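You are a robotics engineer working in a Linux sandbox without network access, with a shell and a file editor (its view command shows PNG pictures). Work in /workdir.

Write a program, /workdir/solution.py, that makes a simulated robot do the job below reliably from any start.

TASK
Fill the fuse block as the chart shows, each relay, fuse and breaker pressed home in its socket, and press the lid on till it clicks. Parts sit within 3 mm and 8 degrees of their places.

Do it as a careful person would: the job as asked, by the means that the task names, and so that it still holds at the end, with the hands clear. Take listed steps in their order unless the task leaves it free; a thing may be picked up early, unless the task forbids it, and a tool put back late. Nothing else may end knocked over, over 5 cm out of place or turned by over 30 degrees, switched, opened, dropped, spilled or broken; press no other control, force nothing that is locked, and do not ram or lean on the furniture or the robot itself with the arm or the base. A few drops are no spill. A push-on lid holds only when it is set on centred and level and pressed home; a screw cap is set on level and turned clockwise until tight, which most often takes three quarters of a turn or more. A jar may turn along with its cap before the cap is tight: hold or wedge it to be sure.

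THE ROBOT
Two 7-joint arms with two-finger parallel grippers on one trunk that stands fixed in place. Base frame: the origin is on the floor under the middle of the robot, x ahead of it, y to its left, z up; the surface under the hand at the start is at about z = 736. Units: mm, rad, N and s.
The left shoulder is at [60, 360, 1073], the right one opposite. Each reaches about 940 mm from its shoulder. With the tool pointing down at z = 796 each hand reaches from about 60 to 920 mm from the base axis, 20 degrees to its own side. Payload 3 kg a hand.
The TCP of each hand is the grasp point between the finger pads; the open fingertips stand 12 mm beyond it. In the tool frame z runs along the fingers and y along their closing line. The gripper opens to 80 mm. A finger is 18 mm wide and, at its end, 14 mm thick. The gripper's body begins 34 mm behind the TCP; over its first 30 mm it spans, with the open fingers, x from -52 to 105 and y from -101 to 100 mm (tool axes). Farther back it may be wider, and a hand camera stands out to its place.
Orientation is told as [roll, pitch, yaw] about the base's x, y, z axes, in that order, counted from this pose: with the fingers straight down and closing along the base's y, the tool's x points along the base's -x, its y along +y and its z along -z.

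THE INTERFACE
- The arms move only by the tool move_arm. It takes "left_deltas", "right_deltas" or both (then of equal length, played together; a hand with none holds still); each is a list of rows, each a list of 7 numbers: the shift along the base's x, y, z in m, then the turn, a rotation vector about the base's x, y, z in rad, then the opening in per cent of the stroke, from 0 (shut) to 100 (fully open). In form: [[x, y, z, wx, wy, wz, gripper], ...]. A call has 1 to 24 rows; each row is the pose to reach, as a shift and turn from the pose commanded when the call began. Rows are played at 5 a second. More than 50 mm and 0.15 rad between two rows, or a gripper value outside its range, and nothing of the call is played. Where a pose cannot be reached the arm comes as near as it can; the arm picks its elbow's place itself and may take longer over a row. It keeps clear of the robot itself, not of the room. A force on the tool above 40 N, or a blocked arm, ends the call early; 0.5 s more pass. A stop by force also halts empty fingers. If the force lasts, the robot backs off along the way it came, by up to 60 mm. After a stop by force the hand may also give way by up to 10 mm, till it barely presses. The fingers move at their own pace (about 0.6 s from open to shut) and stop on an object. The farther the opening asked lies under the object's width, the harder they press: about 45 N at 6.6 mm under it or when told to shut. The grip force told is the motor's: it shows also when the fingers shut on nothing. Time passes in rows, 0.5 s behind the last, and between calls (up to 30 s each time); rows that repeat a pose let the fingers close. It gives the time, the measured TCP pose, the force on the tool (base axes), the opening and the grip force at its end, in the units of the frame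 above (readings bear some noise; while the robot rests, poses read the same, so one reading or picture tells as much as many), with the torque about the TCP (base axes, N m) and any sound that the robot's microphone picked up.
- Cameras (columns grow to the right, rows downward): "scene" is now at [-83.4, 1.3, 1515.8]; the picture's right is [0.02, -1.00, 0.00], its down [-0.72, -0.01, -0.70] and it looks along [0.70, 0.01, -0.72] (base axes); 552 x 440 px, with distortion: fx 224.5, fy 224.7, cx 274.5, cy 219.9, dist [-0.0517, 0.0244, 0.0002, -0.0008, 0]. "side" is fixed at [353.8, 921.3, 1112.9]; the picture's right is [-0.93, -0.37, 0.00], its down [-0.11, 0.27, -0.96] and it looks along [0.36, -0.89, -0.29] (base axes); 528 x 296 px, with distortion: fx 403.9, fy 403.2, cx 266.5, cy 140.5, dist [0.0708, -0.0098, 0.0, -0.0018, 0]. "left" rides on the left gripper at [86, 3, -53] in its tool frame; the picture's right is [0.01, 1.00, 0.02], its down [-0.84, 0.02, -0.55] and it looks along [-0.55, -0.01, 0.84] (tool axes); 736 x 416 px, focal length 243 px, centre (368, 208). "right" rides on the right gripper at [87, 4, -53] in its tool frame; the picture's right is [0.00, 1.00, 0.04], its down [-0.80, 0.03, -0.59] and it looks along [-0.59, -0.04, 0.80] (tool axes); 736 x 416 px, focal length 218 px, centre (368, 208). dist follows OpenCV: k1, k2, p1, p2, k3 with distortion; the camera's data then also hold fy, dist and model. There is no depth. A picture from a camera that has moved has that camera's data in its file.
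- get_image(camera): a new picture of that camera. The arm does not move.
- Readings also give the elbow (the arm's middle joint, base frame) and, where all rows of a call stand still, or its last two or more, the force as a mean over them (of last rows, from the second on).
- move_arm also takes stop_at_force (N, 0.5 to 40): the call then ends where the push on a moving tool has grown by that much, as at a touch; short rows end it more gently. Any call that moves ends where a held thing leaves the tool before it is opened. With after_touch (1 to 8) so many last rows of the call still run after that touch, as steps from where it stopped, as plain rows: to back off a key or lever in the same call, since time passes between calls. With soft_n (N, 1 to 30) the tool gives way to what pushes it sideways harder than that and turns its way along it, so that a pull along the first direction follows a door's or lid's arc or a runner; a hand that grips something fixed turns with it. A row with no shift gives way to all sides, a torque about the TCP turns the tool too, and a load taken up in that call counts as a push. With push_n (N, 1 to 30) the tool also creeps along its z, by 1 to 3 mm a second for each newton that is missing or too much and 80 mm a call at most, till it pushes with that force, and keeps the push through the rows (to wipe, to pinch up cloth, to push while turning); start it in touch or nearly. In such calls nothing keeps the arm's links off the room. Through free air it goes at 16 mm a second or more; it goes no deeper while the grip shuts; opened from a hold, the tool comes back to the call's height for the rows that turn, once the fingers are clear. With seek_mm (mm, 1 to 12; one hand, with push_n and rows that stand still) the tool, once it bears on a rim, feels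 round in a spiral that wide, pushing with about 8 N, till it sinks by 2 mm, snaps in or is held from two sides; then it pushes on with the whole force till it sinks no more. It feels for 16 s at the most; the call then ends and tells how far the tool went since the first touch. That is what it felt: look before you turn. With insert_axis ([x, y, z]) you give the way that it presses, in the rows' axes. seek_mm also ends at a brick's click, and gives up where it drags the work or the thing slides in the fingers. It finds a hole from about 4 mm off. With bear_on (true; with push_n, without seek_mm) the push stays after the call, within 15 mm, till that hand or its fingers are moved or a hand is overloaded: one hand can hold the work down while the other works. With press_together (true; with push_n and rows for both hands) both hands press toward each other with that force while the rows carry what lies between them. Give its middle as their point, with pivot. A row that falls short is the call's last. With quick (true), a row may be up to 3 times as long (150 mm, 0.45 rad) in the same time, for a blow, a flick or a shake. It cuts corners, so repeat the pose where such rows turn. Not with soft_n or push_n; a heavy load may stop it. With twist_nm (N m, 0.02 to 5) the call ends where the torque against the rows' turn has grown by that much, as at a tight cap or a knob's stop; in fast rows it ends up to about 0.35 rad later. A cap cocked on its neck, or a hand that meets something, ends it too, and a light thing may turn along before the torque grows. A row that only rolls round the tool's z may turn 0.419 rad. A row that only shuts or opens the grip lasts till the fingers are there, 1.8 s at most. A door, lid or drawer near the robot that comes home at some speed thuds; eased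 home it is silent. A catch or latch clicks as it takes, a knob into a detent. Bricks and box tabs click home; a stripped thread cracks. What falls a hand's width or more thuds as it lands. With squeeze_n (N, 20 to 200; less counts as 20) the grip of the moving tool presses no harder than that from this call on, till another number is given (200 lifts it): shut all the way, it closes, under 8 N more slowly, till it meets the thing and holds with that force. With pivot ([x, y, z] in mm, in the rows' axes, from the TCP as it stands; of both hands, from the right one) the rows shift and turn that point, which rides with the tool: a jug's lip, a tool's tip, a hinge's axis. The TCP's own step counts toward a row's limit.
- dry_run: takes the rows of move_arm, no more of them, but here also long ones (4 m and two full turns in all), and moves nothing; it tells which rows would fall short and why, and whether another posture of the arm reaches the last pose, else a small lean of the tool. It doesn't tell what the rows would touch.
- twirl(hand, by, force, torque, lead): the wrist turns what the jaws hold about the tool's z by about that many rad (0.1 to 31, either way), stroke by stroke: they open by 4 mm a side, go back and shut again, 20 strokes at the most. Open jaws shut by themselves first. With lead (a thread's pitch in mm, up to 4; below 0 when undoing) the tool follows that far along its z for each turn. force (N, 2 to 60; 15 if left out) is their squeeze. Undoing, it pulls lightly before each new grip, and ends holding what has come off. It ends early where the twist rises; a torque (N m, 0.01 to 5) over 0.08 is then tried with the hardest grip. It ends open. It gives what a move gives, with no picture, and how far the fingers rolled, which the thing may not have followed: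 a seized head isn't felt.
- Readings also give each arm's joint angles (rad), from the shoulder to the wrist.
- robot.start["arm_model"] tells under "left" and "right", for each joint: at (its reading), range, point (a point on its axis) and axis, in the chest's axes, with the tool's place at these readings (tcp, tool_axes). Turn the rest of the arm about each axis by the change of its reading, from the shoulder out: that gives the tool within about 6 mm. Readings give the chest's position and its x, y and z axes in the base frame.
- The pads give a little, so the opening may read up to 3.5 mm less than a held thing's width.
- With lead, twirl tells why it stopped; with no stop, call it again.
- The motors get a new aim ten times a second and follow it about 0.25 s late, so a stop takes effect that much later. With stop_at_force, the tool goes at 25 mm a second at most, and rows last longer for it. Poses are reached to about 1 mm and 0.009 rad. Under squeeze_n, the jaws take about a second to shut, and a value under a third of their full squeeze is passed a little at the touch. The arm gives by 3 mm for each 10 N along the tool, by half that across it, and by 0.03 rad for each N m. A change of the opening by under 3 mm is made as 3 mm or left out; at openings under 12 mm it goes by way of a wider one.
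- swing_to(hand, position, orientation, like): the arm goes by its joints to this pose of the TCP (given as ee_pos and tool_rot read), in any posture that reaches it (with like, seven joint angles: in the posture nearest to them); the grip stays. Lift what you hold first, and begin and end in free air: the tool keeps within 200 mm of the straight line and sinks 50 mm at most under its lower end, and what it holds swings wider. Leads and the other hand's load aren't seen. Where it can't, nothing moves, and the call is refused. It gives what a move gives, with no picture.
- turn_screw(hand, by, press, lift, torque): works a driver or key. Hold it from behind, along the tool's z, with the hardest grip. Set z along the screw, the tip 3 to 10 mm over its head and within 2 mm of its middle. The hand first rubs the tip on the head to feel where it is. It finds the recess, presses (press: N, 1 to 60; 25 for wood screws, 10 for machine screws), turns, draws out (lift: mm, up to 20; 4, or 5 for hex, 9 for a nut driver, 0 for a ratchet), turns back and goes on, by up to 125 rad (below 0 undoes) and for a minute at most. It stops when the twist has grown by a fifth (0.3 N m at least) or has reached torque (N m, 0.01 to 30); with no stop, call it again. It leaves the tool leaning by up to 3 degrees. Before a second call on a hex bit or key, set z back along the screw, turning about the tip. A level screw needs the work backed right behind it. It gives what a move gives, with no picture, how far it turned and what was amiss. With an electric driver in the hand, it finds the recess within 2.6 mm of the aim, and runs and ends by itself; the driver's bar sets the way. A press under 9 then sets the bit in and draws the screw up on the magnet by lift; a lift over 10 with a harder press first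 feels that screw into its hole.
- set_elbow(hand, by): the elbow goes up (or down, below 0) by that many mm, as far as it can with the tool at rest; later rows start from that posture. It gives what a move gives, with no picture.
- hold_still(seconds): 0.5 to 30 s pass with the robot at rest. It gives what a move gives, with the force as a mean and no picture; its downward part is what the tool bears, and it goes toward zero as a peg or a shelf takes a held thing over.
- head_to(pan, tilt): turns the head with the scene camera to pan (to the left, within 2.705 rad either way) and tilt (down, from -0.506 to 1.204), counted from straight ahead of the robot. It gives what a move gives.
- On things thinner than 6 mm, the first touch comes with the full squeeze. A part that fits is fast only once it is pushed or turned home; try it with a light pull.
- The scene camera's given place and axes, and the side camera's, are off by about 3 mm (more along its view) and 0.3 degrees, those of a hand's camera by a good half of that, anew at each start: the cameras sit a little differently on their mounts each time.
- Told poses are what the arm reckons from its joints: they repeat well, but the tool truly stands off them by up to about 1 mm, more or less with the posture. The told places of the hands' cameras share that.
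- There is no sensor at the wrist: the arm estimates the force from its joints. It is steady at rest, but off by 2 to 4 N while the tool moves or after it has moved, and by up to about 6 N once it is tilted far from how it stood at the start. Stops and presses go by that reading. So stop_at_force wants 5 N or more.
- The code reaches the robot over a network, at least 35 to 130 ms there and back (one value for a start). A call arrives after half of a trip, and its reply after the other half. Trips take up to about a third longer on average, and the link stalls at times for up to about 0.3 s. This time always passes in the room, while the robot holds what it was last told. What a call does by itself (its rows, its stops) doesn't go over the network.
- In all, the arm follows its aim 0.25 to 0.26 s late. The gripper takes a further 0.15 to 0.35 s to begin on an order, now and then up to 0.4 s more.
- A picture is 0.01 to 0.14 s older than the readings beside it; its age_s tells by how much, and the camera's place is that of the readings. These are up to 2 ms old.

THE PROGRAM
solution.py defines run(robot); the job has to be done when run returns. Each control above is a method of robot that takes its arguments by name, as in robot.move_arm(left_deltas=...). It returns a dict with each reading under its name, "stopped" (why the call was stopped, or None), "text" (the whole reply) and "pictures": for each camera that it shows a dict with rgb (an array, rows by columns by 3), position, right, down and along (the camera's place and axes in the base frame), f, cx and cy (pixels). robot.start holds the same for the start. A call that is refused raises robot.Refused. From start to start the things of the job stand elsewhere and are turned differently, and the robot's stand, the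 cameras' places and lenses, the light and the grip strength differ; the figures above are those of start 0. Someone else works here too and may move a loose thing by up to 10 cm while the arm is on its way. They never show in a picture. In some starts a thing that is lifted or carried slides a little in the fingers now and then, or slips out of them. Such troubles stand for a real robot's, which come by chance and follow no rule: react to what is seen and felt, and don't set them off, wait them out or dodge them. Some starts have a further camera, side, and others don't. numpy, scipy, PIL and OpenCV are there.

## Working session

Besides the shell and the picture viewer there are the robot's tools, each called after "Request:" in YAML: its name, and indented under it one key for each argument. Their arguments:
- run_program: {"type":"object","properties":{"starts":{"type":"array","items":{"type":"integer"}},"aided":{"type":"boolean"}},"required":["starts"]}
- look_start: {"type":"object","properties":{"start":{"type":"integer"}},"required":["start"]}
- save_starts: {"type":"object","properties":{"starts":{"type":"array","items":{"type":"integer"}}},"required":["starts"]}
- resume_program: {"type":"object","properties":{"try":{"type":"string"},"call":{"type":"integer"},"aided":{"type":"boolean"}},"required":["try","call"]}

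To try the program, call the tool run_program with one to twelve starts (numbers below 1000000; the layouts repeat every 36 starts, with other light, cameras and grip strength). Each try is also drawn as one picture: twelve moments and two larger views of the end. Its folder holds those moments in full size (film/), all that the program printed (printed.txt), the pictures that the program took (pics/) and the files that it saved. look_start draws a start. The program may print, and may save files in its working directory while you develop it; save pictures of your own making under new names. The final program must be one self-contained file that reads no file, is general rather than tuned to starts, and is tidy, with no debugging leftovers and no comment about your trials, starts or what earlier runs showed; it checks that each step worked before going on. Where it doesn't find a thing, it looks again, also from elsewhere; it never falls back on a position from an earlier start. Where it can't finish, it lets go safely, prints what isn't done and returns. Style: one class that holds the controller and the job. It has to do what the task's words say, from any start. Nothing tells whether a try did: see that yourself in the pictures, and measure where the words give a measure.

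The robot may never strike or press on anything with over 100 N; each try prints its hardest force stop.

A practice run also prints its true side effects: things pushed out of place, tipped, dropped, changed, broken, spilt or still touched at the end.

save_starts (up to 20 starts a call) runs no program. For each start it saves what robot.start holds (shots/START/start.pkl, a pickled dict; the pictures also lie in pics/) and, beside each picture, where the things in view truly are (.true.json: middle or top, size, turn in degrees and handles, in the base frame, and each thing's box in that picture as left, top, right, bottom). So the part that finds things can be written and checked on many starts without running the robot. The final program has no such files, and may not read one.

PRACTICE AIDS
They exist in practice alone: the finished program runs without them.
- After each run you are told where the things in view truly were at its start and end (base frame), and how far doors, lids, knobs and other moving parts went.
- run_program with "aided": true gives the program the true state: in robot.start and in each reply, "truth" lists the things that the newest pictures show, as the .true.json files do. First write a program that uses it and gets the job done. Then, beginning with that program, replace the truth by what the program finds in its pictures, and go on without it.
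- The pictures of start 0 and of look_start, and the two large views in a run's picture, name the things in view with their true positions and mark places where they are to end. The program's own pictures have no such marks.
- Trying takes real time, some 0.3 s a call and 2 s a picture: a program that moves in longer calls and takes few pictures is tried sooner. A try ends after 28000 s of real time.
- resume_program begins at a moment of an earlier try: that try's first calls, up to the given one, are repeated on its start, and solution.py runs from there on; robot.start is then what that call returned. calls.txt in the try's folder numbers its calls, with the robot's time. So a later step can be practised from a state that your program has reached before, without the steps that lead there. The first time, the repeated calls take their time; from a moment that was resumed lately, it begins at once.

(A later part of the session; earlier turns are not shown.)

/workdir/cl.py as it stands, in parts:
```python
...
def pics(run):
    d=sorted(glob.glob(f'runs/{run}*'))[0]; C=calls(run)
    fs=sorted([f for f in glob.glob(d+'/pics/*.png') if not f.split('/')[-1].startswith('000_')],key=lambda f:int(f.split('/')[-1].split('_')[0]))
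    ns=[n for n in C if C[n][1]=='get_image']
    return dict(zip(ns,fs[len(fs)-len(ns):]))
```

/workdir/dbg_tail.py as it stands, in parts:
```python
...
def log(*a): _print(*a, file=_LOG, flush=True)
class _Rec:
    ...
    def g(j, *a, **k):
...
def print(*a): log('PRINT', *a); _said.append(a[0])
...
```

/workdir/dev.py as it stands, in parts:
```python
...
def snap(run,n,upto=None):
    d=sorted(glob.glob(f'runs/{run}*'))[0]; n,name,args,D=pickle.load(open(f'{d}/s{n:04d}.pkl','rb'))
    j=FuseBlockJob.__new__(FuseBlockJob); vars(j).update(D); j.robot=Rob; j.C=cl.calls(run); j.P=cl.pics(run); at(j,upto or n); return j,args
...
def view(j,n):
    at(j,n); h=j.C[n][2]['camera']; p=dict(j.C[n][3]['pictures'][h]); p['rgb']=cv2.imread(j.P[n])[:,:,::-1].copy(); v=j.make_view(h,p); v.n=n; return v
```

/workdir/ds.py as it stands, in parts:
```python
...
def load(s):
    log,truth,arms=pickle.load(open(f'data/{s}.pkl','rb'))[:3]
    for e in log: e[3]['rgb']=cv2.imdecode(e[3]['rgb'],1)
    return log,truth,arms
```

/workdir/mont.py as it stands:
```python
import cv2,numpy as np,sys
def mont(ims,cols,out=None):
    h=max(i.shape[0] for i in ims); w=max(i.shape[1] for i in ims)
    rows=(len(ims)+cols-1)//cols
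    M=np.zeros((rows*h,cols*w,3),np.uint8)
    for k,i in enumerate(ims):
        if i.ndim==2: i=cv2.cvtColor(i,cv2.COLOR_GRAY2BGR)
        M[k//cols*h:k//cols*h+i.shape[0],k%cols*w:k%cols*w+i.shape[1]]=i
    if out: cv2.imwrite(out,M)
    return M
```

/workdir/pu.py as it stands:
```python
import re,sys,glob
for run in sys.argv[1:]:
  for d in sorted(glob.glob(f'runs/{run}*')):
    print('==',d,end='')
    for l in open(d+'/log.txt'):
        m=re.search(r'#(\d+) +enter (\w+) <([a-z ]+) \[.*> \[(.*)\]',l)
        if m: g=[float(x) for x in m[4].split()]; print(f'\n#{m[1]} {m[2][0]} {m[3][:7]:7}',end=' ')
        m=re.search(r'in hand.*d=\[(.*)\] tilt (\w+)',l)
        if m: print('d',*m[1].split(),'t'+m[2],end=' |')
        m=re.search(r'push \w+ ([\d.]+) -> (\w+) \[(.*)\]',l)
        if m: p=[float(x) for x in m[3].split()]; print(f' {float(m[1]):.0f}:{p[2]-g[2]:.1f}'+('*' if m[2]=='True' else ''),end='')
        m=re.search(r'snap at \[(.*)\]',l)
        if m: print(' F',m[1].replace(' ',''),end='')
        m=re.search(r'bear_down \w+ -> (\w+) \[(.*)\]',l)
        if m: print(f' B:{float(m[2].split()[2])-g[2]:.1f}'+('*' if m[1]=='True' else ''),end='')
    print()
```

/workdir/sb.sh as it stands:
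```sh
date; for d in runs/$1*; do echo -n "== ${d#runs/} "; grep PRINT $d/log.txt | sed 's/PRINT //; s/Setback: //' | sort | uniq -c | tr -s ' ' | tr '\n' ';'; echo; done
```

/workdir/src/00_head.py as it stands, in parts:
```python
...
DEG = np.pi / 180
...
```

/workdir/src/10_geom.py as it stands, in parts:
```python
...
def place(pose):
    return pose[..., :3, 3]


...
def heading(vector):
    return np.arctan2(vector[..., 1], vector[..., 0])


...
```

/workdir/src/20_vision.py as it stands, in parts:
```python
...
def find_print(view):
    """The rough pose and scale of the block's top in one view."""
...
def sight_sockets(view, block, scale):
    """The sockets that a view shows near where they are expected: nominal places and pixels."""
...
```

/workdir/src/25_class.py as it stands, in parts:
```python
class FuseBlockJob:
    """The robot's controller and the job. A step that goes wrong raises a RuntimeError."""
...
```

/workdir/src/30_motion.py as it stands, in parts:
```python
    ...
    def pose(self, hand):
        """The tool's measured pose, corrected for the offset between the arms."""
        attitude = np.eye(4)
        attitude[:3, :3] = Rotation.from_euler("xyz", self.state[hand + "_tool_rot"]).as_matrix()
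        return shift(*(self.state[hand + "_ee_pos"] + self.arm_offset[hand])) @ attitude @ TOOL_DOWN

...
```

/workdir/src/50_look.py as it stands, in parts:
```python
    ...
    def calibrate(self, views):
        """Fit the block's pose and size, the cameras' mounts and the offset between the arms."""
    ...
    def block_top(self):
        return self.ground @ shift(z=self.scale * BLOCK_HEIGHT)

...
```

Request:
run_program:
  starts: [5,7,8,25,33,34,4]
  aided: true

```text
start 5: the program ran to its end; ended at 1574 s after 891 calls; force stops 0; side effects: none; picture: runs/023_start5/film.png
truly, at the start (base frame, mm): large relay middle [632.0, 268.0, 744.0], turned -49.0 degrees; large relay middle [813.0, 213.0, 744.0], turned -23.0 degrees; large relay middle [539.0, 96.0, 744.0], turned 78.0 degrees; small relay middle [580.0, 2.0, 738.0], turned 26.0 degrees; small relay middle [897.0, 257.0, 738.0], turned -120.0 degrees; small relay middle [835.0, 97.0, 738.0], turned 126.0 degrees; small relay middle [588.0, 360.0, 738.0], turned 1.0 degrees; red fuse middle [421.0, -122.0, 735.0], turned 75.0 degrees; green fuse middle [677.0, -480.0, 735.0], turned -38.0 degrees; blue fuse middle [460.0, -360.0, 735.0], turned -38.0 degrees; circuit breaker middle [543.0, -123.0, 736.0], turned -131.0 degrees; yellow fuse middle [866.0, -102.0, 735.0], turned -161.0 degrees; orange fuse middle [557.0, -193.0, 735.0], turned -50.0 degrees; green fuse middle [568.0, -444.0, 735.0], turned 48.0 degrees; circuit breaker middle [751.0, -205.0, 736.0], turned -135.0 degrees; fuse block lid middle [813.0, -415.0, 758.0], turned 179.0 degrees
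truly, at the end (base frame, mm): large relay middle [679.0, 43.0, 778.0], turned 79.0 degrees; large relay middle [720.0, 35.0, 778.0], turned 79.0 degrees; large relay middle [760.0, 27.0, 778.0], turned -101.0 degrees; small relay middle [754.0, -18.0, 778.0], turned 79.0 degrees; small relay middle [697.0, -6.0, 779.0], turned 79.0 degrees; small relay middle [725.0, -12.0, 778.0], turned 79.0 degrees; small relay middle [668.0, -1.0, 778.0], turned -101.0 degrees; red fuse middle [744.0, -67.0, 775.0], turned 79.0 degrees; green fuse middle [678.0, -100.0, 775.0], turned 79.0 degrees; blue fuse middle [687.0, -56.0, 775.0], turned 79.0 degrees; circuit breaker middle [649.0, -95.0, 778.0], turned 79.0 degrees; yellow fuse middle [735.0, -111.0, 775.0], turned 79.0 degrees; orange fuse middle [707.0, -106.0, 776.0], turned 79.0 degrees; green fuse middle [715.0, -62.0, 776.0], turned -101.0 degrees; circuit breaker middle [658.0, -51.0, 778.0], turned 79.0 degrees; fuse block lid middle [706.0, -33.0, 789.0], turned -101.0 degrees
6 setbacks; The block is filled and its lid is on.

start 7: the program ran to its end; ended at 1885 s after 1002 calls; force stops 0; side effects: none; picture: runs/023_start7/film.png
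truly, at the start (base frame, mm): large relay middle [483.0, 105.0, 751.0], turned -110.0 degrees; large relay middle [714.0, 268.0, 751.0], turned 173.0 degrees; large relay middle [571.0, 8.0, 751.0], turned -135.0 degrees; small relay middle [787.0, 287.0, 744.0], turned 132.0 degrees; small relay middle [571.0, 138.0, 744.0], turned -67.0 degrees; small relay middle [553.0, 213.0, 744.0], turned -80.0 degrees; small relay middle [834.0, 235.0, 744.0], turned 121.0 degrees; red fuse middle [851.0, 118.0, 740.0], turned -178.0 degrees; green fuse middle [584.0, -295.0, 740.0], turned -152.0 degrees; blue fuse middle [875.0, 21.0, 740.0], turned -90.0 degrees; circuit breaker middle [776.0, -313.0, 742.0], turned 34.0 degrees; yellow fuse middle [831.0, -60.0, 740.0], turned -33.0 degrees; orange fuse middle [759.0, -55.0, 740.0], turned -6.0 degrees; green fuse middle [765.0, -115.0, 740.0], turned -13.0 degrees; circuit breaker middle [679.0, -17.0, 742.0], turned -79.0 degrees; fuse block lid middle [903.0, -295.0, 766.0], turned 91.0 degrees
truly, at the end (base frame, mm): large relay middle [623.0, 187.0, 789.0], turned 101.0 degrees; large relay middle [716.0, 204.0, 789.0], turned -79.0 degrees; large relay middle [670.0, 196.0, 789.0], turned -79.0 degrees; small relay middle [663.0, 143.0, 790.0], turned 101.0 degrees; small relay middle [728.0, 155.0, 789.0], turned 101.0 degrees; small relay middle [696.0, 148.0, 789.0], turned 101.0 degrees; small relay middle [630.0, 136.0, 790.0], turned 100.0 degrees; red fuse middle [739.0, 98.0, 786.0], turned 101.0 degrees; green fuse middle [706.0, 92.0, 786.0], turned 101.0 degrees; blue fuse middle [674.0, 86.0, 786.0], turned 101.0 degrees; circuit breaker middle [641.0, 80.0, 789.0], turned 101.0 degrees;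 yellow fuse middle [748.0, 48.0, 787.0], turned 101.0 degrees; orange fuse middle [716.0, 41.0, 786.0], turned 101.0 degrees; green fuse middle [683.0, 36.0, 786.0], turned -79.0 degrees; circuit breaker middle [651.0, 29.0, 789.0], turned 101.0 degrees; fuse block lid middle [684.0, 118.0, 801.0], turned 101.0 degrees
4 setbacks; The block is filled and its lid is on.

start 8: the program ran to its end; ended at 1496 s after 804 calls; force stops 0; side effects: none; picture: runs/023_start8/film.png
truly, at the start (base frame, mm): large relay middle [650.0, 102.0, 747.0], turned -132.0 degrees; large relay middle [886.0, 144.0, 747.0], turned -78.0 degrees; large relay middle [566.0, 355.0, 747.0], turned -174.0 degrees; small relay middle [664.0, 176.0, 741.0], turned -116.0 degrees; small relay middle [802.0, 414.0, 741.0], turned -23.0 degrees; small relay middle [806.0, 141.0, 741.0], turned 35.0 degrees; small relay middle [834.0, 224.0, 741.0], turned 89.0 degrees; red fuse middle [747.0, -113.0, 737.0], turned 46.0 degrees; green fuse middle [594.0, -48.0, 737.0], turned 99.0 degrees; blue fuse middle [516.0, -117.0, 737.0], turned 153.0 degrees; circuit breaker middle [818.0, -143.0, 739.0], turned 169.0 degrees; yellow fuse middle [763.0, -214.0, 737.0], turned -88.0 degrees; orange fuse middle [579.0, -98.0, 737.0], turned -6.0 degrees; green fuse middle [520.0, -185.0, 737.0], turned -118.0 degrees; circuit breaker middle [890.0, 84.0, 739.0], turned 162.0 degrees; fuse block lid middle [911.0, -298.0, 760.0], turned -109.0 degrees
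truly, at the end (base frame, mm): large relay middle [713.0, 105.0, 782.0], turned -104.0 degrees; large relay middle [796.0, 84.0, 781.0], turned -104.0 degrees; large relay middle [754.0, 94.0, 781.0], turned -104.0 degrees; small relay middle [786.0, 38.0, 782.0], turned 76.0 degrees; small relay middle [728.0, 53.0, 781.0], turned 76.0 degrees; small relay middle [757.0, 45.0, 782.0], turned 76.0 degrees; red fuse middle [774.0, -13.0, 779.0], turned 76.0 degrees; green fuse middle [744.0, -6.0, 779.0], turned 76.0 degrees; blue fuse middle [715.0, 2.0, 778.0], turned 76.0 degrees; circuit breaker middle [686.0, 9.0, 781.0], turned 76.0 degrees; yellow fuse middle [762.0, -58.0, 779.0], turned 76.0 degrees; orange fuse middle [733.0, -51.0, 778.0], turned 76.0 degrees; green fuse middle [704.0, -43.0, 779.0], turned 76.0 degrees; circuit breaker middle [675.0, -36.0, 781.0], turned 76.0 degrees; fuse block lid middle [737.0, 25.0, 793.0], turned -104.0 degrees
2 setbacks; The block is filled and its lid is on.

start 25: the program ran to its end; ended at 2428 s after 1506 calls; force stops 22, the hardest at 93 N; side effects: none; picture: runs/023_start25/film.png
truly, at the start (base frame, mm): large relay middle [748.0, 608.0, 753.0], turned -21.0 degrees; large relay middle [747.0, 459.0, 753.0], turned -8.0 degrees; large relay middle [487.0, 284.0, 753.0], turned -102.0 degrees; small relay middle [673.0, 560.0, 746.0], turned 101.0 degrees; small relay middle [537.0, 533.0, 765.0], turned -74.0 degrees; small relay middle [820.0, 262.0, 746.0], turned 141.0 degrees; small relay middle [739.0, 149.0, 746.0], turned -154.0 degrees; red fuse middle [543.0, 14.0, 742.0], turned -121.0 degrees; green fuse middle [460.0, 366.0, 742.0], turned -41.0 degrees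; blue fuse middle [568.0, -45.0, 742.0], turned -104.0 degrees; yellow fuse middle [795.0, 150.0, 742.0], turned 177.0 degrees; orange fuse middle [777.0, 208.0, 742.0], turned -165.0 degrees; green fuse middle [704.0, -72.0, 762.0], turned 103.0 degrees; circuit breaker middle [441.0, 205.0, 744.0], turned -131.0 degrees; fuse block lid middle [835.0, 7.0, 768.0], turned -68.0 degrees
truly, at the end (base frame, mm): large relay middle [593.0, 338.0, 790.0], turned 101.0 degrees; large relay middle [684.0, 357.0, 790.0], turned -79.0 degrees; large relay middle [638.0, 347.0, 790.0], turned -78.0 degrees; small relay middle [632.0, 294.0, 791.0], turned 102.0 degrees; small relay middle [600.0, 288.0, 791.0], turned -78.0 degrees; small relay middle [664.0, 301.0, 791.0], turned 102.0 degrees; small relay middle [696.0, 308.0, 791.0], turned 101.0 degrees; red fuse middle [708.0, 252.0, 788.0], turned 101.0 degrees; green fuse middle [676.0, 245.0, 788.0], turned 101.0 degrees; blue fuse middle [644.0, 239.0, 788.0], turned 101.0 degrees; circuit breaker middle [612.0, 232.0, 791.0], turned 101.0 degrees; yellow fuse middle [718.0, 202.0, 788.0], turned 101.0 degrees; orange fuse middle [686.0, 195.0, 788.0], turned -79.0 degrees; green fuse middle [704.0, -71.0, 767.0], turned 104.0 degrees; circuit breaker middle [622.0, 183.0, 791.0], turned 101.0 degrees; fuse block lid middle [436.0, 225.0, 768.0], turned -90.0 degrees
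10 setbacks; Not in place:

start 33: the program ran to its end; ended at 1654 s after 935 calls; force stops 1, the hardest at 40 N; side effects: none; picture: runs/023_start33/film.png
truly, at the start (base frame, mm): large relay middle [584.0, 218.0, 764.0], turned -9.0 degrees; large relay middle [836.0, 71.0, 764.0], turned -31.0 degrees; large relay middle [848.0, -6.0, 764.0], turned -18.0 degrees; small relay middle [556.0, 25.0, 757.0], turned -109.0 degrees; small relay middle [522.0, 104.0, 757.0], turned -35.0 degrees; small relay middle [852.0, 156.0, 757.0], turned 13.0 degrees; small relay middle [613.0, 1.0, 757.0], turned 70.0 degrees; red fuse middle [514.0, -307.0, 753.0], turned -111.0 degrees; green fuse middle [866.0, -104.0, 753.0], turned 92.0 degrees; blue fuse middle [604.0, -147.0, 753.0], turned 33.0 degrees; circuit breaker middle [449.0, -96.0, 755.0], turned 124.0 degrees; yellow fuse middle [671.0, -469.0, 753.0], turned 165.0 degrees; orange fuse middle [592.0, -87.0, 753.0], turned -142.0 degrees; green fuse middle [767.0, 138.0, 753.0], turned 87.0 degrees; circuit breaker middle [810.0, -425.0, 755.0], turned 34.0 degrees; fuse block lid middle [815.0, -267.0, 778.0], turned -88.0 degrees
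truly, at the end (base frame, mm): large relay middle [716.0, 37.0, 799.0], turned 90.0 degrees; large relay middle [761.0, 37.0, 800.0], turned -90.0 degrees; large relay middle [672.0, 37.0, 800.0], turned -90.0 degrees; small relay middle [670.0, -11.0, 800.0], turned 90.0 degrees; small relay middle [701.0, -11.0, 800.0], turned 90.0 degrees; small relay middle [733.0, -11.0, 800.0], turned 90.0 degrees; small relay middle [764.0, -11.0, 800.0], turned 90.0 degrees; red fuse middle [764.0, -66.0, 797.0], turned 90.0 degrees; green fuse middle [701.0, -115.0, 797.0], turned 90.0 degrees; blue fuse middle [701.0, -67.0, 797.0], turned 90.0 degrees; circuit breaker middle [669.0, -66.0, 800.0], turned 90.0 degrees; yellow fuse middle [764.0, -115.0, 798.0], turned 90.0 degrees; orange fuse middle [732.0, -115.0, 797.0], turned 90.0 degrees; green fuse middle [732.0, -66.0, 797.0], turned 90.0 degrees; circuit breaker middle [669.0, -115.0, 800.0], turned 90.0 degrees; fuse block lid middle [716.0, -38.0, 812.0], turned -90.0 degrees
6 setbacks; The block is filled and its lid is on.

start 34: the program ran to its end; ended at 1334 s after 727 calls; force stops 0; side effects: none; picture: runs/023_start34/film.png
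truly, at the start (base frame, mm): large relay middle [799.0, 111.0, 763.0], turned 107.0 degrees; large relay middle [821.0, 373.0, 763.0], turned -8.0 degrees; large relay middle [601.0, 216.0, 763.0], turned 132.0 degrees; small relay middle [816.0, 220.0, 756.0], turned 163.0 degrees; small relay middle [533.0, -68.0, 756.0], turned 7.0 degrees; small relay middle [729.0, 236.0, 773.0], turned -175.0 degrees; small relay middle [623.0, -131.0, 756.0], turned -163.0 degrees; red fuse middle [668.0, -143.0, 753.0], turned 76.0 degrees; green fuse middle [539.0, -323.0, 753.0], turned 67.0 degrees; blue fuse middle [899.0, -233.0, 753.0], turned -108.0 degrees; circuit breaker middle [897.0, -62.0, 754.0], turned -92.0 degrees; yellow fuse middle [514.0, -128.0, 753.0], turned -89.0 degrees; orange fuse middle [756.0, -221.0, 753.0], turned -136.0 degrees; green fuse middle [822.0, -164.0, 753.0], turned -22.0 degrees; circuit breaker middle [591.0, 1.0, 754.0], turned 120.0 degrees; fuse block lid middle [866.0, -379.0, 776.0], turned 110.0 degrees
truly, at the end (base frame, mm): large relay middle [771.0, 44.0, 797.0], turned -96.0 degrees; large relay middle [688.0, 52.0, 796.0], turned -96.0 degrees; large relay middle [729.0, 48.0, 796.0], turned 84.0 degrees; small relay middle [710.0, 4.0, 797.0], turned 84.0 degrees; small relay middle [740.0, 1.0, 796.0], turned 84.0 degrees; small relay middle [681.0, 7.0, 797.0], turned 84.0 degrees; small relay middle [769.0, -2.0, 797.0], turned 84.0 degrees; red fuse middle [764.0, -52.0, 794.0], turned 84.0 degrees; green fuse middle [700.0, -93.0, 794.0], turned 84.0 degrees; blue fuse middle [705.0, -47.0, 794.0], turned 84.0 degrees; circuit breaker middle [671.0, -89.0, 796.0], turned 84.0 degrees; yellow fuse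 middle [759.0, -98.0, 794.0], turned 84.0 degrees; orange fuse middle [730.0, -95.0, 793.0], turned 84.0 degrees; green fuse middle [734.0, -50.0, 794.0], turned 84.0 degrees; circuit breaker middle [676.0, -44.0, 796.0], turned 84.0 degrees; fuse block lid middle [722.0, -22.0, 807.0], turned 84.0 degrees
0 setbacks; The block is filled and its lid is on.

start 4: the program ran to its end; ended at 1495 s after 826 calls; force stops 0; side effects: none; picture: runs/023_start4/film.png
truly, at the start (base frame, mm): large relay middle [546.0, 281.0, 749.0], turned -18.0 degrees; large relay middle [526.0, 560.0, 749.0], turned 7.0 degrees; large relay middle [671.0, 440.0, 749.0], turned 73.0 degrees; small relay middle [474.0, 297.0, 742.0], turned -101.0 degrees; small relay middle [659.0, 368.0, 742.0], turned -177.0 degrees; small relay middle [398.0, 368.0, 742.0], turned -139.0 degrees; small relay middle [783.0, 287.0, 742.0], turned 91.0 degrees; red fuse middle [600.0, -273.0, 738.0], turned -87.0 degrees; green fuse middle [661.0, -254.0, 738.0], turned -19.0 degrees; blue fuse middle [522.0, 62.0, 738.0], turned -44.0 degrees; circuit breaker middle [772.0, 207.0, 740.0], turned -37.0 degrees; yellow fuse middle [835.0, 173.0, 738.0], turned 111.0 degrees; orange fuse middle [854.0, 32.0, 738.0], turned -178.0 degrees; green fuse middle [512.0, 157.0, 738.0], turned -46.0 degrees; circuit breaker middle [845.0, 108.0, 740.0], turned 57.0 degrees; fuse block lid middle [809.0, -125.0, 763.0], turned -71.0 degrees
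truly, at the end (base frame, mm): large relay middle [637.0, 246.0, 786.0], turned -81.0 degrees; large relay middle [592.0, 239.0, 786.0], turned -81.0 degrees; large relay middle [683.0, 254.0, 786.0], turned -81.0 degrees; small relay middle [629.0, 194.0, 786.0], turned 99.0 degrees; small relay middle [661.0, 199.0, 787.0], turned 99.0 degrees; small relay middle [597.0, 189.0, 787.0], turned 99.0 degrees; small relay middle [694.0, 204.0, 786.0], turned 99.0 degrees; red fuse middle [702.0, 148.0, 784.0], turned 99.0 degrees; green fuse middle [646.0, 88.0, 784.0], turned 99.0 degrees; blue fuse middle [638.0, 138.0, 783.0], turned 99.0 degrees; circuit breaker middle [606.0, 133.0, 786.0], turned 99.0 degrees; yellow fuse middle [710.0, 98.0, 783.0], turned 99.0 degrees; orange fuse middle [678.0, 94.0, 783.0], turned 99.0 degrees; green fuse middle [670.0, 144.0, 783.0], turned 99.0 degrees; circuit breaker middle [614.0, 83.0, 786.0], turned 99.0 degrees; fuse block lid middle [649.0, 170.0, 798.0], turned -81.0 degrees
0 setbacks; The block is filled and its lid is on.
```

```bash
cd /workdir && bash sb.sh 023
```

```text
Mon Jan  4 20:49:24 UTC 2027
== 023_start25  1 Giving up: not every part could be found and fitted.; 1 Not in place: fuse, lid; 2 the fuse slipped out of the left hand.; 1 the large relay slipped out of the left hand.; 4 the left hand did not get through.; 1 the lid slipped out of the left hand.; 1 the right hand did not get hold of the fuse.;
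== 023_start33  1 The block is filled and its lid is on.; 1 the breaker slipped out of the left hand.; 2 the fuse cannot be reached.; 1 the left hand did not get hold of the breaker.; 1 the lid slipped out of the right hand.; 1 the right hand did not get hold of the fuse.;
== 023_start34  1 The block is filled and its lid is on.;
== 023_start4  1 The block is filled and its lid is on.;
== 023_start5  1 The block is filled and its lid is on.; 1 the fingertips did not get onto the small relay.; 2 the fuse slipped out of the right hand.; 1 the right hand did not get hold of the fuse.; 1 the small relay slipped out of the left hand.; 1 the views of the block do not agree.;
== 023_start7  1 The block is filled and its lid is on.; 1 the breaker slipped out of the right hand.; 1 the fuse slipped out of the left hand.; 1 the small relay did not snap in.; 1 the small relay slipped out of the left hand.;
== 023_start8  1 The block is filled and its lid is on.; 2 the breaker cannot be reached.;
```

```bash
cd /workdir; grep -n "stopped\|PRINT\|REFUSED" runs/023_start25/log.txt | cut -c1-230 | head -50
```

```text
38:      #79 move_arm {'stopped': ' 11 (left hand): the force on the tool changed by as much as was asked'}
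327:      #645 move_arm {'stopped': 'stopped in row 6 (left hand): the held thing left the tool', 'heard': 'thud'}
334:PRINT Setback: the large relay slipped out of the left hand.
342:      #657 move_arm {'stopped': 'stopped in row 4 (left hand): the held thing left the tool'}
349:PRINT Setback: the fuse slipped out of the left hand.
404:      #752 move_arm {'stopped': 'e tool passed its limit at 48 N (the readings are from after the stop)'}
406:      #753 move_arm {'stopped': 'e tool passed its limit at 93 N (the readings are from after the stop)'}
413:PRINT Setback: the fuse slipped out of the left hand.
431:      #782 move_arm {'stopped': 'e tool passed its limit at 40 N (the readings are from after the stop)'}
438:PRINT Setback: the right hand did not get hold of the fuse.
499:      #870 move_arm {'stopped': 'stopped in row 9 (left hand): the held thing left the tool'}
506:PRINT Setback: the lid slipped out of the left hand.
522:      #901 move_arm {'stopped': 'e tool passed its limit at 50 N (the readings are from after the stop)'}
524:      #902 move_arm {'stopped': 'e tool passed its limit at 47 N (the readings are from after the stop)'}
525:      #903 swing_to {'stopped': 'e tool passed its limit at 53 N (the readings are from after the stop)', 'stopped (left hand)': 'e tool passed its limit at 53 N (the readings are from after the stop)'}
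526:      #904 move_arm {'stopped': 'e tool passed its limit at 45 N (the readings are from after the stop)'}
527:      #905 move_arm {'stopped': 'e tool passed its limit at 46 N (the readings are from after the stop)'}
529:      #906 move_arm {'stopped': 'e tool passed its limit at 50 N (the readings are from after the stop)'}
534:      #907 move_arm {'stopped': 'e tool passed its limit at 47 N (the readings are from after the stop)'}
535:      #908 swing_to {'stopped': 'e tool passed its limit at 57 N (the readings are from after the stop)', 'stopped (left hand)': 'e tool passed its limit at 57 N (the readings are from after the stop)'}
536:      #909 move_arm {'stopped': 'e tool passed its limit at 50 N (the readings are from after the stop)'}
537:      #910 move_arm {'stopped': 'e tool passed its limit at 53 N (the readings are from after the stop)'}
539:PRINT Setback: the left hand did not get through.
543:      #911 move_arm {'stopped': 'e tool passed its limit at 62 N (the readings are from after the stop)'}
544:      #912 swing_to {'stopped': 'e tool passed its limit at 49 N (the readings are from after the stop)', 'stopped (left hand)': 'e tool passed its limit at 49 N (the readings are from after the stop)'}
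545:      #913 move_arm {'stopped': 'e tool passed its limit at 48 N (the readings are from after the stop)'}
546:      #914 move_arm {'stopped': 'e tool passed its limit at 52 N (the readings are from after the stop)'}
548:PRINT Setback: the left hand did not get through.
552:      #915 move_arm {'stopped': 'e tool passed its limit at 50 N (the readings are from after the stop)'}
553:      #916 swing_to {'stopped': 'e tool passed its limit at 47 N (the readings are from after the stop)', 'stopped (left hand)': 'e tool passed its limit at 47 N (the readings are from after the stop)'}
554:      #917 move_arm {'stopped': 'e tool passed its limit at 50 N (the readings are from after the stop)'}
555:      #918 move_arm {'stopped': 'e tool passed its limit at 51 N (the readings are from after the stop)'}
557:PRINT Setback: the left hand did not get through.
562:PRINT Setback: the left hand did not get through.
1076:PRINT Giving up: not every part could be found and fitted.
1081:PRINT Not in place: fuse, lid
```

```bash
cd /workdir && f() { sed -n "$1p" runs/023_start25/log.txt | sed 's/ hue [^ >]*//g; s/(0.[0-9]s)//' | cut -c1-200; }; f 396,403; f 415,431; echo; f 515,521; f 564,580; python cl.py 023_start25 749 753 | cut -c1-150;  python cl.py 023_start25 780 783 | cut -c1-150; python cl.py 023_start25 899 902 | cut -c1-150
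```

```text
  1351 #741   find_lid [<n=739>, <n=741>] -> <lid [835.5   7.5 760.5] ax[0.0, 0.0, 1.0] score=0.60>  
  1345 #737  inspect_lid -> True  
         <lid [835.5   7.5 760.5] ax[0.0, 0.0, 1.0] score=0.60> ~fuse block lid d=[ 0.5  0.5 -7.5] tilt 0
  1351 #741  inspect [703.1 -71.5 753.1] 170 50 -> [<fuse [703.5 -71.8 768.4] ax[0.0, 0.0, 1.0] score=0.54>]  (1.7s)
         ~green fuse d=[-0.5  0.2 -0.3] tilt 0
  1360 #746  advance <fuse [703.5 -71.8 768.4] ax[0.0, 0.0, 1.0] score=0.54> <fuse [653.7 189.5 793.8] ax[0.0, 0.0, 1.0]>
  1360 #746   pick <fuse [703.5 -71.8 768.4] ax[0.0, 0.0, 1.0] score=0.54> <left [703.5 -71.8 777.8] z[0.0, 0.0, -1.0] purpose=seat width=7.90 play=13>
  1372 #750    take left <> [703.5 -71.8 768.4] 7.90 -> True 8.5 
  1377 #754 attempt
  1382 #758   find_lid [<n=756>, <n=758>] -> <lid [835.3   7.8 760.5] ax[0.0, 0.0, 1.0] score=0.62>  
  1377 #754  inspect_lid -> True  
         <lid [835.3   7.8 760.5] ax[0.0, 0.0, 1.0] score=0.62> ~fuse block lid d=[ 0.3  0.8 -7.5] tilt 0
  1382 #758  inspect [800.5 195.2 742. ] 170 50 -> [<fuse [800.3 194.9 742. ] ax[0.28, -0.96, 0.05] score=0.88>]  (1.3s)
         ~orange fuse d=[ 0.4  0.4 -0.3] tilt 87
  1386 #762  advance <fuse [800.3 194.9 742. ] ax[0.28, -0.96, 0.05] score=0.88> <fuse [685.8 196.  793.8] ax[0.0, 0.0, 1.0]>
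  1386 #762   pick <fuse [800.3 194.9 742. ] ax[0.28, -0.96, 0.05] score=0.88> <left [801.2 191.8 752.8] z[-0.08, 0.28, -0.96] purpose=move width=30.60 play=13>
  1392 #765    take left <> [800.3 194.9 742. ] 30.60 -> True 30.3 
  1396 #767   lay_down left <fuse [685.8 196.  793.8] ax[0.0, 0.0, 1.0]>
  1377 #754 attempt -> True  (2.1s)
  1408 #774 attempt
  1408 #774  inspect [485.    0.5 743.3] 155 50 -> [<fuse [485.2   0.9 742. ] ax[1.0, 0.0, 0.05] score=0.86>]  
         ~orange fuse d=[ 0.5  0.8 -0.3] tilt 87
  1411 #778  advance <fuse [485.2   0.9 742. ] ax[1.0, 0.0, 0.05] score=0.86> <fuse [685.8 196.  793.8] ax[0.0, 0.0, 1.0]>
  1411 #778   pick <fuse [485.2   0.9 742. ] ax[1.0, 0.0, 0.05] score=0.86> <right [475.8   0.8 752.4] z[0.22, 0.0, -0.97] purpose=pass width=30.60 play=13>
      #782 move_arm {'stopped': 'e tool passed its limit at 40 N (the readings are from after the stop)'}

  1586 #881    take left <> [659.6   8.9 760.5] 13.90 -> True 14.5 
  1589 #883   lay_down left <lid [653.9 271.4 795.7] ax[0.0, 0.0, 1.0]>
  1600 #890  inspect [697.5 -64.1 753.1] 185 50 -> [<fuse [703.5 -72.1 768.4] ax[0.0, 0.0, 1.0] score=0.54>]  (1.5s)
         ~green fuse d=[-0.5 -0.1 -0.3] tilt 1
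  1607 #895  advance <fuse [703.5 -72.1 768.4] ax[0.0, 0.0, 1.0] score=0.54> <fuse [653.7 189.5 793.8] ax[0.0, 0.0, 1.0]>
  1607 #895   pick <fuse [703.5 -72.1 768.4] ax[0.0, 0.0, 1.0] score=0.54> <left [703.5 -72.1 782.8] z[0.0, 0.0, -1.0] purpose=seat width=7.90 play=13>
  1619 #899    take left <> [703.5 -72.1 768.4] 7.90 -> True 8.2 
  1648 #921 attempt
  1653 #925   find_lid [<n=923>, <n=925>] -> <lid [435.8 225.3 760.5] ax[0.0, 0.0, 1.0] score=0.55>  
  1648 #921  inspect_lid -> True  
         <lid [435.8 225.3 760.5] ax[0.0, 0.0, 1.0] score=0.55> ~fuse block lid d=[-0.2  0.3 -7.5] tilt 0
  1653 #925  inspect [600.  468.6 764.8] 185 50 -> [<small relay [597.8 467.9 765.7] ax[0.16, 0.01, -0.99] score=0.32>, <small relay [591.3 514.6 770.2] ax[0.0, 0.0, -1.0] score=0.32>]  (2.0s)
         ~large relay d=[-41.1 120.8 -19.2] tilt 0
  1648 #921 attempt -> True  (2.5s)
  1657 #929 attempt
  1663 #933   find_lid [<n=931>, <n=933>] -> <lid [435.8 225.5 760.5] ax[0.0, 0.0, 1.0] score=0.59>  
  1657 #929  inspect_lid -> True  
         <lid [435.8 225.5 760.5] ax[0.0, 0.0, 1.0] score=0.59> ~fuse block lid d=[-0.2  0.5 -7.5] tilt 0
  1663 #933  inspect [591.3 514.6 770.2] 185 50 -> [<small relay [586.5 518.8 772.2] ax[-0.16, -0.05, -0.99] score=0.35>, <small relay [599.6 473.9 770.2] ax[-0.0, -0.0, -1.0] score=0.41>, <small rela
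         ~large relay d=[-50.7 172.  -12.7] tilt 0
  1657 #929 attempt -> True  (2.9s)
  1667 #937 attempt
  1673 #941   find_lid [<n=939>, <n=941>] -> <lid [435.9 225.2 760.5] ax[0.0, 0.0, 1.0] score=0.57>  
  1667 #937  inspect_lid -> True  
749 move_arm left {} 1370.3 [703.3, -71.9, 813.4] [0.002, -0.002, -1.328] F [0.2, -0.5, 0.6] o 20.6 {'stops so far': '1, the hardest at 40 N'}
750 move_arm left {'stop_at_force': 12} 1372.5 [703.0, -71.1, 777.0] [0.0, 0.0, -1.337] F [0.4, 0.4, 0.9] o 20.6 {'stops so far': '1, the hardest at 4
751 move_arm left {} 1373.7 [703.7, -71.2, 777.5] [0.002, 0.007, -1.335] F [2.8, 0.6, 1.4] o 8.5 {'stops so far': '1, the hardest at 40 N'}
752 move_arm left {} 1375.0 [703.1, -68.1, 790.3] [-0.005, 0.009, -1.333] F [3.6, 0.5, -0.9] o 8.2 {'stopped': 'stopped in row 4 (left hand): the forc
753 move_arm left {} 1376.1 [697.3, -64.3, 797.4] [0.012, -0.003, -1.33] F [0.5, 3.3, 1.3] o 0.0 {'stopped': 'stopped in row 2 (left hand): the force 
780 swing_to right {} 1416.8 [475.8, 1.1, 852.3] [0.002, -0.224, 0.003] F [-0.5, -2.0, 0.1] o 43.5 {'stops so far': '3, the hardest at 93 N'}
781 move_arm right {} 1418.2 [475.8, 0.9, 787.7] [0.002, -0.231, 0.003] F [0.0, -0.1, 1.4] o 43.5 {'stops so far': '3, the hardest at 93 N'}
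782 move_arm right {'stop_at_force': 12} 1420.7 [476.6, 1.1, 752.5] [0.002, -0.229, 0.003] F [-0.7, -1.6, 0.5] o 43.5 {'stopped': 'stopped in row 8 (r
783 move_arm right {} 1421.9 [476.5, 1.1, 752.6] [0.002, -0.229, 0.003] F [-0.7, -1.6, 0.6] o 47.4 {'stops so far': '4, the hardest at 93 N'}
899 move_arm left {'stop_at_force': 12} 1618.9 [702.7, -72.4, 782.4] [0.003, 0.003, -1.332] F [0.2, 1.1, -0.2] o 20.6 {'stops so far': '4, the hardest
900 move_arm left {} 1620.2 [703.9, -71.9, 782.6] [0.005, 0.001, -1.332] F [3.7, 0.3, -0.3] o 8.2 {'stops so far': '4, the hardest at 93 N'}
901 move_arm left {} 1621.2 [703.8, -71.6, 783.0] [-0.001, 0.002, -1.331] F [5.1, -0.9, -3.2] o 8.2 {'stopped': 'stopped in row 3 (left hand): the for
902 move_arm left {} 1622.2 [703.5, -71.2, 783.0] [0.007, -0.009, -1.33] F [5.0, -0.7, -3.6] o 8.2 {'stopped': 'stopped in row 2 (left hand): the forc
```

```bash
cd /workdir && cat > ctx.sh <<'E'
# ctx.sh RUN pattern before after
grep -B${3:-6} -A${4:-0} "$2" runs/$1/log.txt | grep -v "RAISED\|attempt" | sed 's/ hue [^ >]*//g; s/([0-9].[0-9]s)//; s/  */ /g; s/ax\[0.0, 0.0, 1.0\]//g' | cut -c1-190
E
bash ctx.sh 023_start5 "PRINT.*fingertips" 8; bash ctx.sh 023_start7 "PRINT.*snap" 12;  bash ctx.sh 023_start33 "PRINT.*hold" 7; bash ctx.sh 023_start33 "PRINT.*reached" 3; python pu.py 023_start7 023_start5 | cut -c1-120
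```

```text
 1422 #806 slide <small relay [665.5 -3. 784.1] ax[0.0, 0.0, -1.0] score=0.41> <right [667.3 -3.9 807.8] z[0.04, -0.03, -1.0] slide[-104.2 -35.2 0. ] purpose=slide>
 #809 push right 6 -> False [667. -3.6 799.2]
PRINT Setback: the fingertips did not get onto the small relay.
 #334 push left 6.0 -> False [663.4 139.8 819.5]
 #335 push left 18.0 -> False [666.5 140.2 817.8]
 586 #310 enter -> True 
 621 #335 bear_down left -> False [668.2 140.5 813.1] 
 641 #350 bear_down left -> False [661.5 142.1 810. ] 
 637 #347 tamp left <small relay [663.3 142.2 794.2] > [662.5 142.1 810.4] -> False 
PRINT Setback: the small relay did not snap in.
 #575 move_arm {'stopped': 'e tool passed its limit at 40 N (the readings are from after the stop)'}
PRINT Setback: the right hand did not get hold of the fuse.
--
 1320 #727 take left <> [460.1 175.9 755.1] 28.50 -> False 0.0 
PRINT Setback: the left hand did not get hold of the breaker.
PRINT Setback: the fuse cannot be reached.
--
PRINT Setback: the fuse cannot be reached.
== runs/023_start7Traceback (most recent call last):
  File "/workdir/pu.py", line 11, in <module>
    if m: p=[float(x) for x in m[3].split()]; print(f' {float(m[1]):.0f}:{p[2]-g[2]:.1f}'+('*' if m[2]=='True' else ''),end='')
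                                                                               ^
NameError: name 'g' is not defined
```

```bash
cd /workdir && sed -i 's/^for run in sys.argv/g=[0,0,0]\nfor run in sys.argv/' pu.py; python pu.py 023_start7 023_start5 | cut -c1-170; bash ctx.sh 023_start7 "#310 .*enter .*<" 9 1; bash ctx.sh 023_start7 "PRINT.*snap" 0 8; bash ctx.sh 023_start33 "#727 .*take" 6 8;  grep -B2 "advance RAISED.*reached" runs/023_start{33,8}/log.txt | grep "advance <" | cut -c1-150; bash ctx.sh 023_start5 "#806 .*slide <" 8
```

```text
== runs/023_start7 6:779.1
#120 l large r d 0.5 0.1 3. t1 | 6:11.5 18:7.8 F -4.9,3.1,20.8 B:2.4*
#172 l small r d 1.3 0.1 0.9 t1 | 6:8.5 18:5.2 F -5.6,3.8,20.8 B:0.1*
#224 l small r d 0.5 0.7 0.2 t0 | 6:8.3 18:5.0 F -3.4,-0.4,18.5 B:0.1*
#259 l large r d 0. 0.2 -1.6 t0 | 6:7.6 18:3.2 F -4.9,0.6,17.7 B:-1.3*
#310 l small r d -8.8 -2. 2.2 t21 | 6:12.2 18:10.9 6:12.0 18:10.8 6:10.9 18:10.4 6:10.4 18:9.6 6:9.1 18:7.4 B:2.7 B:-0.4
#388 r small r d 0.6 -0.4 0.9 t1 | 6:8.5 18:6.3 F -5.0,-2.2,22.9 B:2.2*
#439 l fuse    d 0.3 -0.3 0.1 t0 | 6:6.3 18:0.5* 6:-40.3 6:-43.6 6:-39.9
#538 l fuse    d 0.1 -0.8 -0.6 t0 | 6:9.2 18:4.5 F -6.1,0.0,24.2 B:-1.1*
#590 l fuse    d 0.7 -0.4 -0.2 t1 | 6:10.2 18:4.5 F -4.3,2.6,16.5 B:-0.5*
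#635 r large r d 0.5 0.2 -2. t0 | 6:7.1 18:2.9 F -2.6,-4.0,23.9 B:-1.6* 6:-48.5
#680 l fuse    d 0.3 0.1 -0.5 t1 | 6:9.9 18:-0.8 F -1.5,0.0,11.7 B:-2.0*
#731 r breaker d 0.8 -0.6 0.2 t1 | 6:2.4 18:0.9* 6:-46.8
#795 r breaker d 0.7 -0.2 -1.2 t0 | 6:1.0 18:1.0 F -4.3,-1.5,20.5 B:-0.4*
#839 l fuse    d 0.5 -0.2 -0.3 t0 | 6:9.2 18:5.3 F -3.7,2.2,22.4 B:-0.4*
#909 r fuse    d 0.6 -1. -0.2 t1 | 6:6.3 18:-0.7*
#958 r small r d 1.1 -0.2 -0.2 t0 | 6:8.6 18:4.2 F -3.7,-3.0,23.5 B:-0.3* 6:-15.9
#994 r lid     d 0.7 0.3 -7.7 t0 | 6:0.6 18:-0.5*
== runs/023_start5
#138 l breaker d 0.4 -0.2 4.4 t0 | 6:14.5 18:3.9*
#169 l small r d -1.1 -0. 0.8 t0 | 6:9.6 18:4.9 F -4.7,4.1,25.8 B:-0.4*
#221 r small r d -0.8 0.4 0.3 t0 | 6:7.9 18:7.8 6:5.1 18:3.1 F -3.3,-1.2,20.9 B:-0.8*
#261 l breaker d -0.2 -0.1 0.6 t1 | 6:1.2 18:-0.1* 6:-40.1
#341 l large r d 0.1 -0.2 1.3 t0 | 6:9.4 18:5.5 F -7.5,2.8,20.9 B:0.0*
#392 r large r d 0. -0. 0.2 t0 | 6:8.2 18:2.5 F -3.6,-3.2,19.1 B:-1.4*
#428 r large r d 0.1 0.3 -0.2 t1 | 6:7.3 18:2.5 F -3.9,-4.1,21.1 B:-1.7*
#464 r fuse    d -0.1 -0.3 0.2 t0 | 6:6.3 18:2.4 F -4.7,-2.3,23.1 B:-2.0*
#500 r fuse    d -0. -0.9 0.5 t1 | 6:6.0 18:2.3 F -4.6,-3.4,17.5 B:-1.2*
#551 r small r d -0.7 0.4 1.1 t0 | 6:5.5 18:3.9 F -2.2,-1.7,28.7 B:-0.4*
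#626 r fuse    d -0.1 -0.5 0.6 t0 | 6:4.9 18:2.5 F -2.3,-1.6,16.0 B:-1.1*
#690 r fuse    d 0.2 -0.6 -0.2 t0 | 6:7.5 18:2.0 F -4.3,-3.8,20.0 B:-1.8*
#725 r fuse    d 0.7 -0.2 0.5 t0 | 6:8.2 18:2.5 F -1.0,-2.5,12.4 B:-0.4*
#775 r fuse    d 0.1 -0.6 0.3 t0 | 6:7.5 18:2.7 F -5.2,-4.2,21.7 B:-1.3* 6:8.0
#850 r small r d -0.7 0.6 1.1 t1 | 6:7.7 18:7.5 6:5.1 18:2.9 F -4.7,-2.8,20.8 B:-1.2*
#879 r lid     d 0.7 0.2 -4.5 t0 | 6:0.8 18:0.8 F -3.0,-2.1,18.9 B:0.2*
 534 #286 inspect [511.1 -74.7 746.5] 155 50 -> [<small relay [511.4 -74.8 743.8] ax[1.0, 0.0, 0.0] score=0.77>] 
 ~small relay d=[ 1.2 0.2 -0.2] tilt 90
 542 #291 advance <small relay [511.4 -74.8 743.8] ax[1.0, 0.0, 0.0] score=0.77> <small relay [663.3 142.2 794.2] >
 542 #291 pick <small relay [511.4 -74.8 743.8] ax[1.0, 0.0, 0.0] score=0.77> <right [497.5 -74.8 750.5] z[0.17, 0.0, -0.98] purpose=pass width=24.10 play=13>
 550 #294 take right <> [511.4 -74.8 743.8] 24.10 -> True 23.4 
 554 #296 hand_over right [4]
 570 #302 take left <> [519.7 14.7 855.3] 24.12 -> True 23.4 
 578 #306 press_home left <small relay [663.3 142.2 794.2] >
 586 #310 enter left <small relay [663.3 142.2 794.2] > [662.5 142.1 810.4]
 in hand <small relay [-0.7 -0. 16.2] ax[-0.01, 0.0, -1.0] width=24.12> ~small relay d=[-8.8 -2. 2.2] tilt 21
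PRINT Setback: the small relay did not snap in.
 662 #365 inspect [663.3 142.2 794.2] 155 50 -> [<small relay [675.2 142.2 788.8] ax[0.98, 0.19, 0.0] score=0.67>, <large relay [699.5 175. 795.7] ax[-0.14, 0.99, 0.0] score=0.34>] 
 ~small relay d=[ 0.1 0.3 -0.2] tilt 90
 666 #369 advance <small relay [675.2 142.2 788.8] ax[0.98, 0.19, 0.0] score=0.67> <small relay [663.3 142.2 794.2] >
 666 #369 pick <small relay [675.2 142.2 788.8] ax[0.98, 0.19, 0.0] score=0.67> <left [659.9 139.3 796.5] z[0.34, 0.06, -0.94] purpose=pass width=24.10 play=13>
 675 #372 take left <> [675.2 142.2 788.8] 24.10 -> True 23.4 
 678 #374 hand_over left [4]
 1305 #719 inspect [469. 174.9 764.8] 170 50 -> [<breaker [460.1 175.9 755.1] ax[0.98, -0.2, -0.02] score=0.78>] 
 ~circuit breaker d=[-0.2 0.2 0.2] tilt 91
 1314 #724 advance <breaker [460.1 175.9 755.1] ax[0.98, -0.2, -0.02] score=0.78> <breaker [ 669.2 -115.3 805.6] >
 1314 #724 pick <breaker [460.1 175.9 755.1] ax[0.98, -0.2, -0.02] score=0.78> <left [450. 177.9 764.5] z[0.15, -0.03, -0.99] purpose=pass width=28.50 play=13>
 1320 #727 take left <> [460.1 175.9 755.1] 28.50 -> False 0.0 
PRINT Setback: the left hand did not get hold of the breaker.
 1399 #794 inspect [ 630.7 -100.4 784.8] 155 50 -> [] 
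 1404 #798 inspect [ 630.7 -100.4 784.8] 260 170 -> [<small relay [649.3 -20.3 784.1] ax[-0.0, -0.0, -1.0] score=0.41>, <small relay [668. -7.5 784.1]  score=0.33>, <breaker [655.5 20.3 784.
 ~circuit breaker d=[-8.7 30.7 10.7] tilt 0
 1409 #802 inspect [649.3 -20.3 784.1] 155 50 -> [<small relay [665.5 -3. 784.1] ax[0.0, 0.0, -1.0] score=0.41>] 
 ~small relay d=[-31.5 3. 9.7] tilt 3
 1422 #806 advance <small relay [665.5 -3. 784.1] ax[0.0, 0.0, -1.0] score=0.41> <small relay [668.6 -0.9 784.1] >
 1422 #806 slide <small relay [665.5 -3. 784.1] ax[0.0, 0.0, -1.0] score=0.41> <right [667.3 -3.9 807.8] z[0.04, -0.03, -1.0] slide[-104.2 -35.2 0. ] purpose=slide>
```

```bash
cd /workdir && grep -h -B4 "advance RAISED.*reached" runs/023_start{33,8}/log.txt | grep "advance <" | cut -c1-130; cat > sc.py <<'E'
import re,glob,sys,numpy as np
T=[];F=[]
for f in sum([glob.glob(f'runs/{r}*/log.txt') for r in sys.argv[1:]],[]):
    L=open(f).read().splitlines()
    for a,b in zip(L,L[1:]):
        m=re.search(r'inspect \[.*\] 1\d\d 50 -> \[<([a-z ]+) \[.*?score=([\d.]+)',a); n=re.search(r'~(.*) d=\[(.*)\]',b)
        if m and n: (T if m[1] in n[1] and np.linalg.norm([float(x) for x in n[2].split()])<4 else F).append((float(m[2]),f[5:-8],a.split()[1]))
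print(len(T),sorted(T)[:8]); print(len(F),sorted(F)[-8:])
E
python sc.py 019 020 023; cat > t18.py <<'E'
from dev import *
j,_=snap('023_start5',0,1)
class R: start=pickle.load(open('shots/5/start.pkl','rb'))
C,P=j.C,j.P; j=FuseBlockJob(R); j.C,j.P=C,P
ns=[n for n in P if C[n-1][1]=='hold_still'][:10]; V=[view(j,n) for n in ns]
for v in V: g=find_print(v); print(v.n,round(g.score,2),place(g.pose),round(g.scale,2),round(heading(g.pose[:,0])/DEG),len(sight_sockets(v,g.pose,g.scale)[0]))
try: j.calibrate(V)
except RuntimeError as e: print(e)
print(place(j.ground),j.scale,[len(sight_sockets(v,j.block_top(),j.scale)[0]) for v in V])
E
python t18.py
```

```text
544 [(0.45, '019_start7', '#69'), (0.49, '019_start7', '#109'), (0.54, '023_start25', '#741'), (0.54, '023_start25', '#890'), (0.55, '019_start34', '#217'), (0.55, '023_start25', '#646'), (0.55, '023_start33', '#654'), (0.56, '020_start33', '#410')]
113 [(0.55, '023_start8', '#707'), (0.57, '020_start25', '#69'), (0.58, '020_start5', '#504'), (0.58, '020_start5', '#596'), (0.62, '020_start33', '#442'), (0.63, '020_start5', '#155'), (0.66, '020_start5', '#549'), (0.68, '019_start34', '#446')]
6 0.51 [706.  -34.5 780. ] 0.91 -12 13
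10 0.51 [709. -33. 780.] 0.91 -12 9
14 0.5 [704.5 -31.5 780. ] 0.91 -12 13
18 0.44 [707.5 -30.  780. ] 0.91 -12 10
22 0.5 [706. -30. 780.] 0.91 -12 10
27 0.54 [697. 393. 780.] 1.12 -6 0
31 0.29 [710.5 -36.  780. ] 0.91 -12 7
35 0.36 [701.5 -31.5 780. ] 0.91 -12 6
39 0.4 [706. -36. 780.] 0.91 -12 8
43 0.4 [698.5 -39.  780. ] 0.88 -12 11
the views of the block do not agree
[689.88 -23.14 939.16] 0.5946609513085266 [0, 0, 0, 0, 0, 0, 0, 0, 0, 0]
```

```bash
cd /workdir && cat > t19.py <<'E'
from dev import *
ims=[cv2.resize(cv2.imread(cl.pics('023_start5')[n]),(480,240)) for n in (27,31)]
for r,n in (('023_start8',707),('020_start25',69),('020_start33',442),('019_start34',446)):
    f=[f for f in sorted(glob.glob(f'runs/{r}/o*_i.jpg')) if int(f[-10:-6])>n][0]; ims.append(cv2.imread(f))
    L=open(f'runs/{r}/log.txt').read().splitlines(); i=[i for i,l in enumerate(L) if f'#{n} ' in l and 'inspect ' in l][0]; print(L[i][:150],L[i+1].strip())
cv2.imwrite('v/a.png',np.vstack([np.hstack(ims[i:i+2]) for i in(0,2,4)]))
E
python t19.py; grep -h -B1 "RAISED.*reached" runs/023_start{33,8}/log.txt | grep "advance <" | cut -c1-130;  grep -h -B3 "PRINT.*reached" runs/023_start{33,8}/log.txt | cut -c1-130 | head -8
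```

```text
  1324 #707  inspect [861.4 194.  738. ] 155 50 -> [<breaker [862.5 198.6 738. ] ax[0.3, 0.95, -0.02] hue 1/0.01 score=0.55>]  (1.0s) ~circuit breaker d=[ 0.6  4.7 -0.9] tilt 91
   121 #69  inspect [739.7 324.8 743.7] 155 50 -> [<breaker [740.2 320.2 743.7] ax[0.14, -0.99, 0.0] hue -162/0.03 score=0.57>]  (2.3s) ~circuit breaker d=[ 0.3 -4.2 -0.3] tilt 91
   829 #442  inspect [534.  -40.5 755. ] 155 50 -> [<breaker [530.5 -44.2 755. ] ax[-0.67, -0.74, 0.0] hue -161/0.01 score=0.62>]  (0.9s) ~circuit breaker d=[-3.2 -3.4 -0. ] tilt 91
   769 #446  inspect [729.2 236.1 778.9] 155 50 -> [<small relay [729.  235.3 778.9] ax[-0.0, -0.0, -1.0] hue 18/0.03 score=0.68>]  (2.9s) ~small relay d=[-0.  -0.7 10.6] tilt 0
  1291 #710   attempt right
  1291 #710   attempt -> True  (0.0s)
  1288 #709  advance RAISED the fuse cannot be reached
PRINT Setback: the fuse cannot be reached.
--
  1305 #719   attempt right
  1305 #719   attempt -> True  (0.0s)
  1301 #718  advance RAISED the fuse cannot be reached
```

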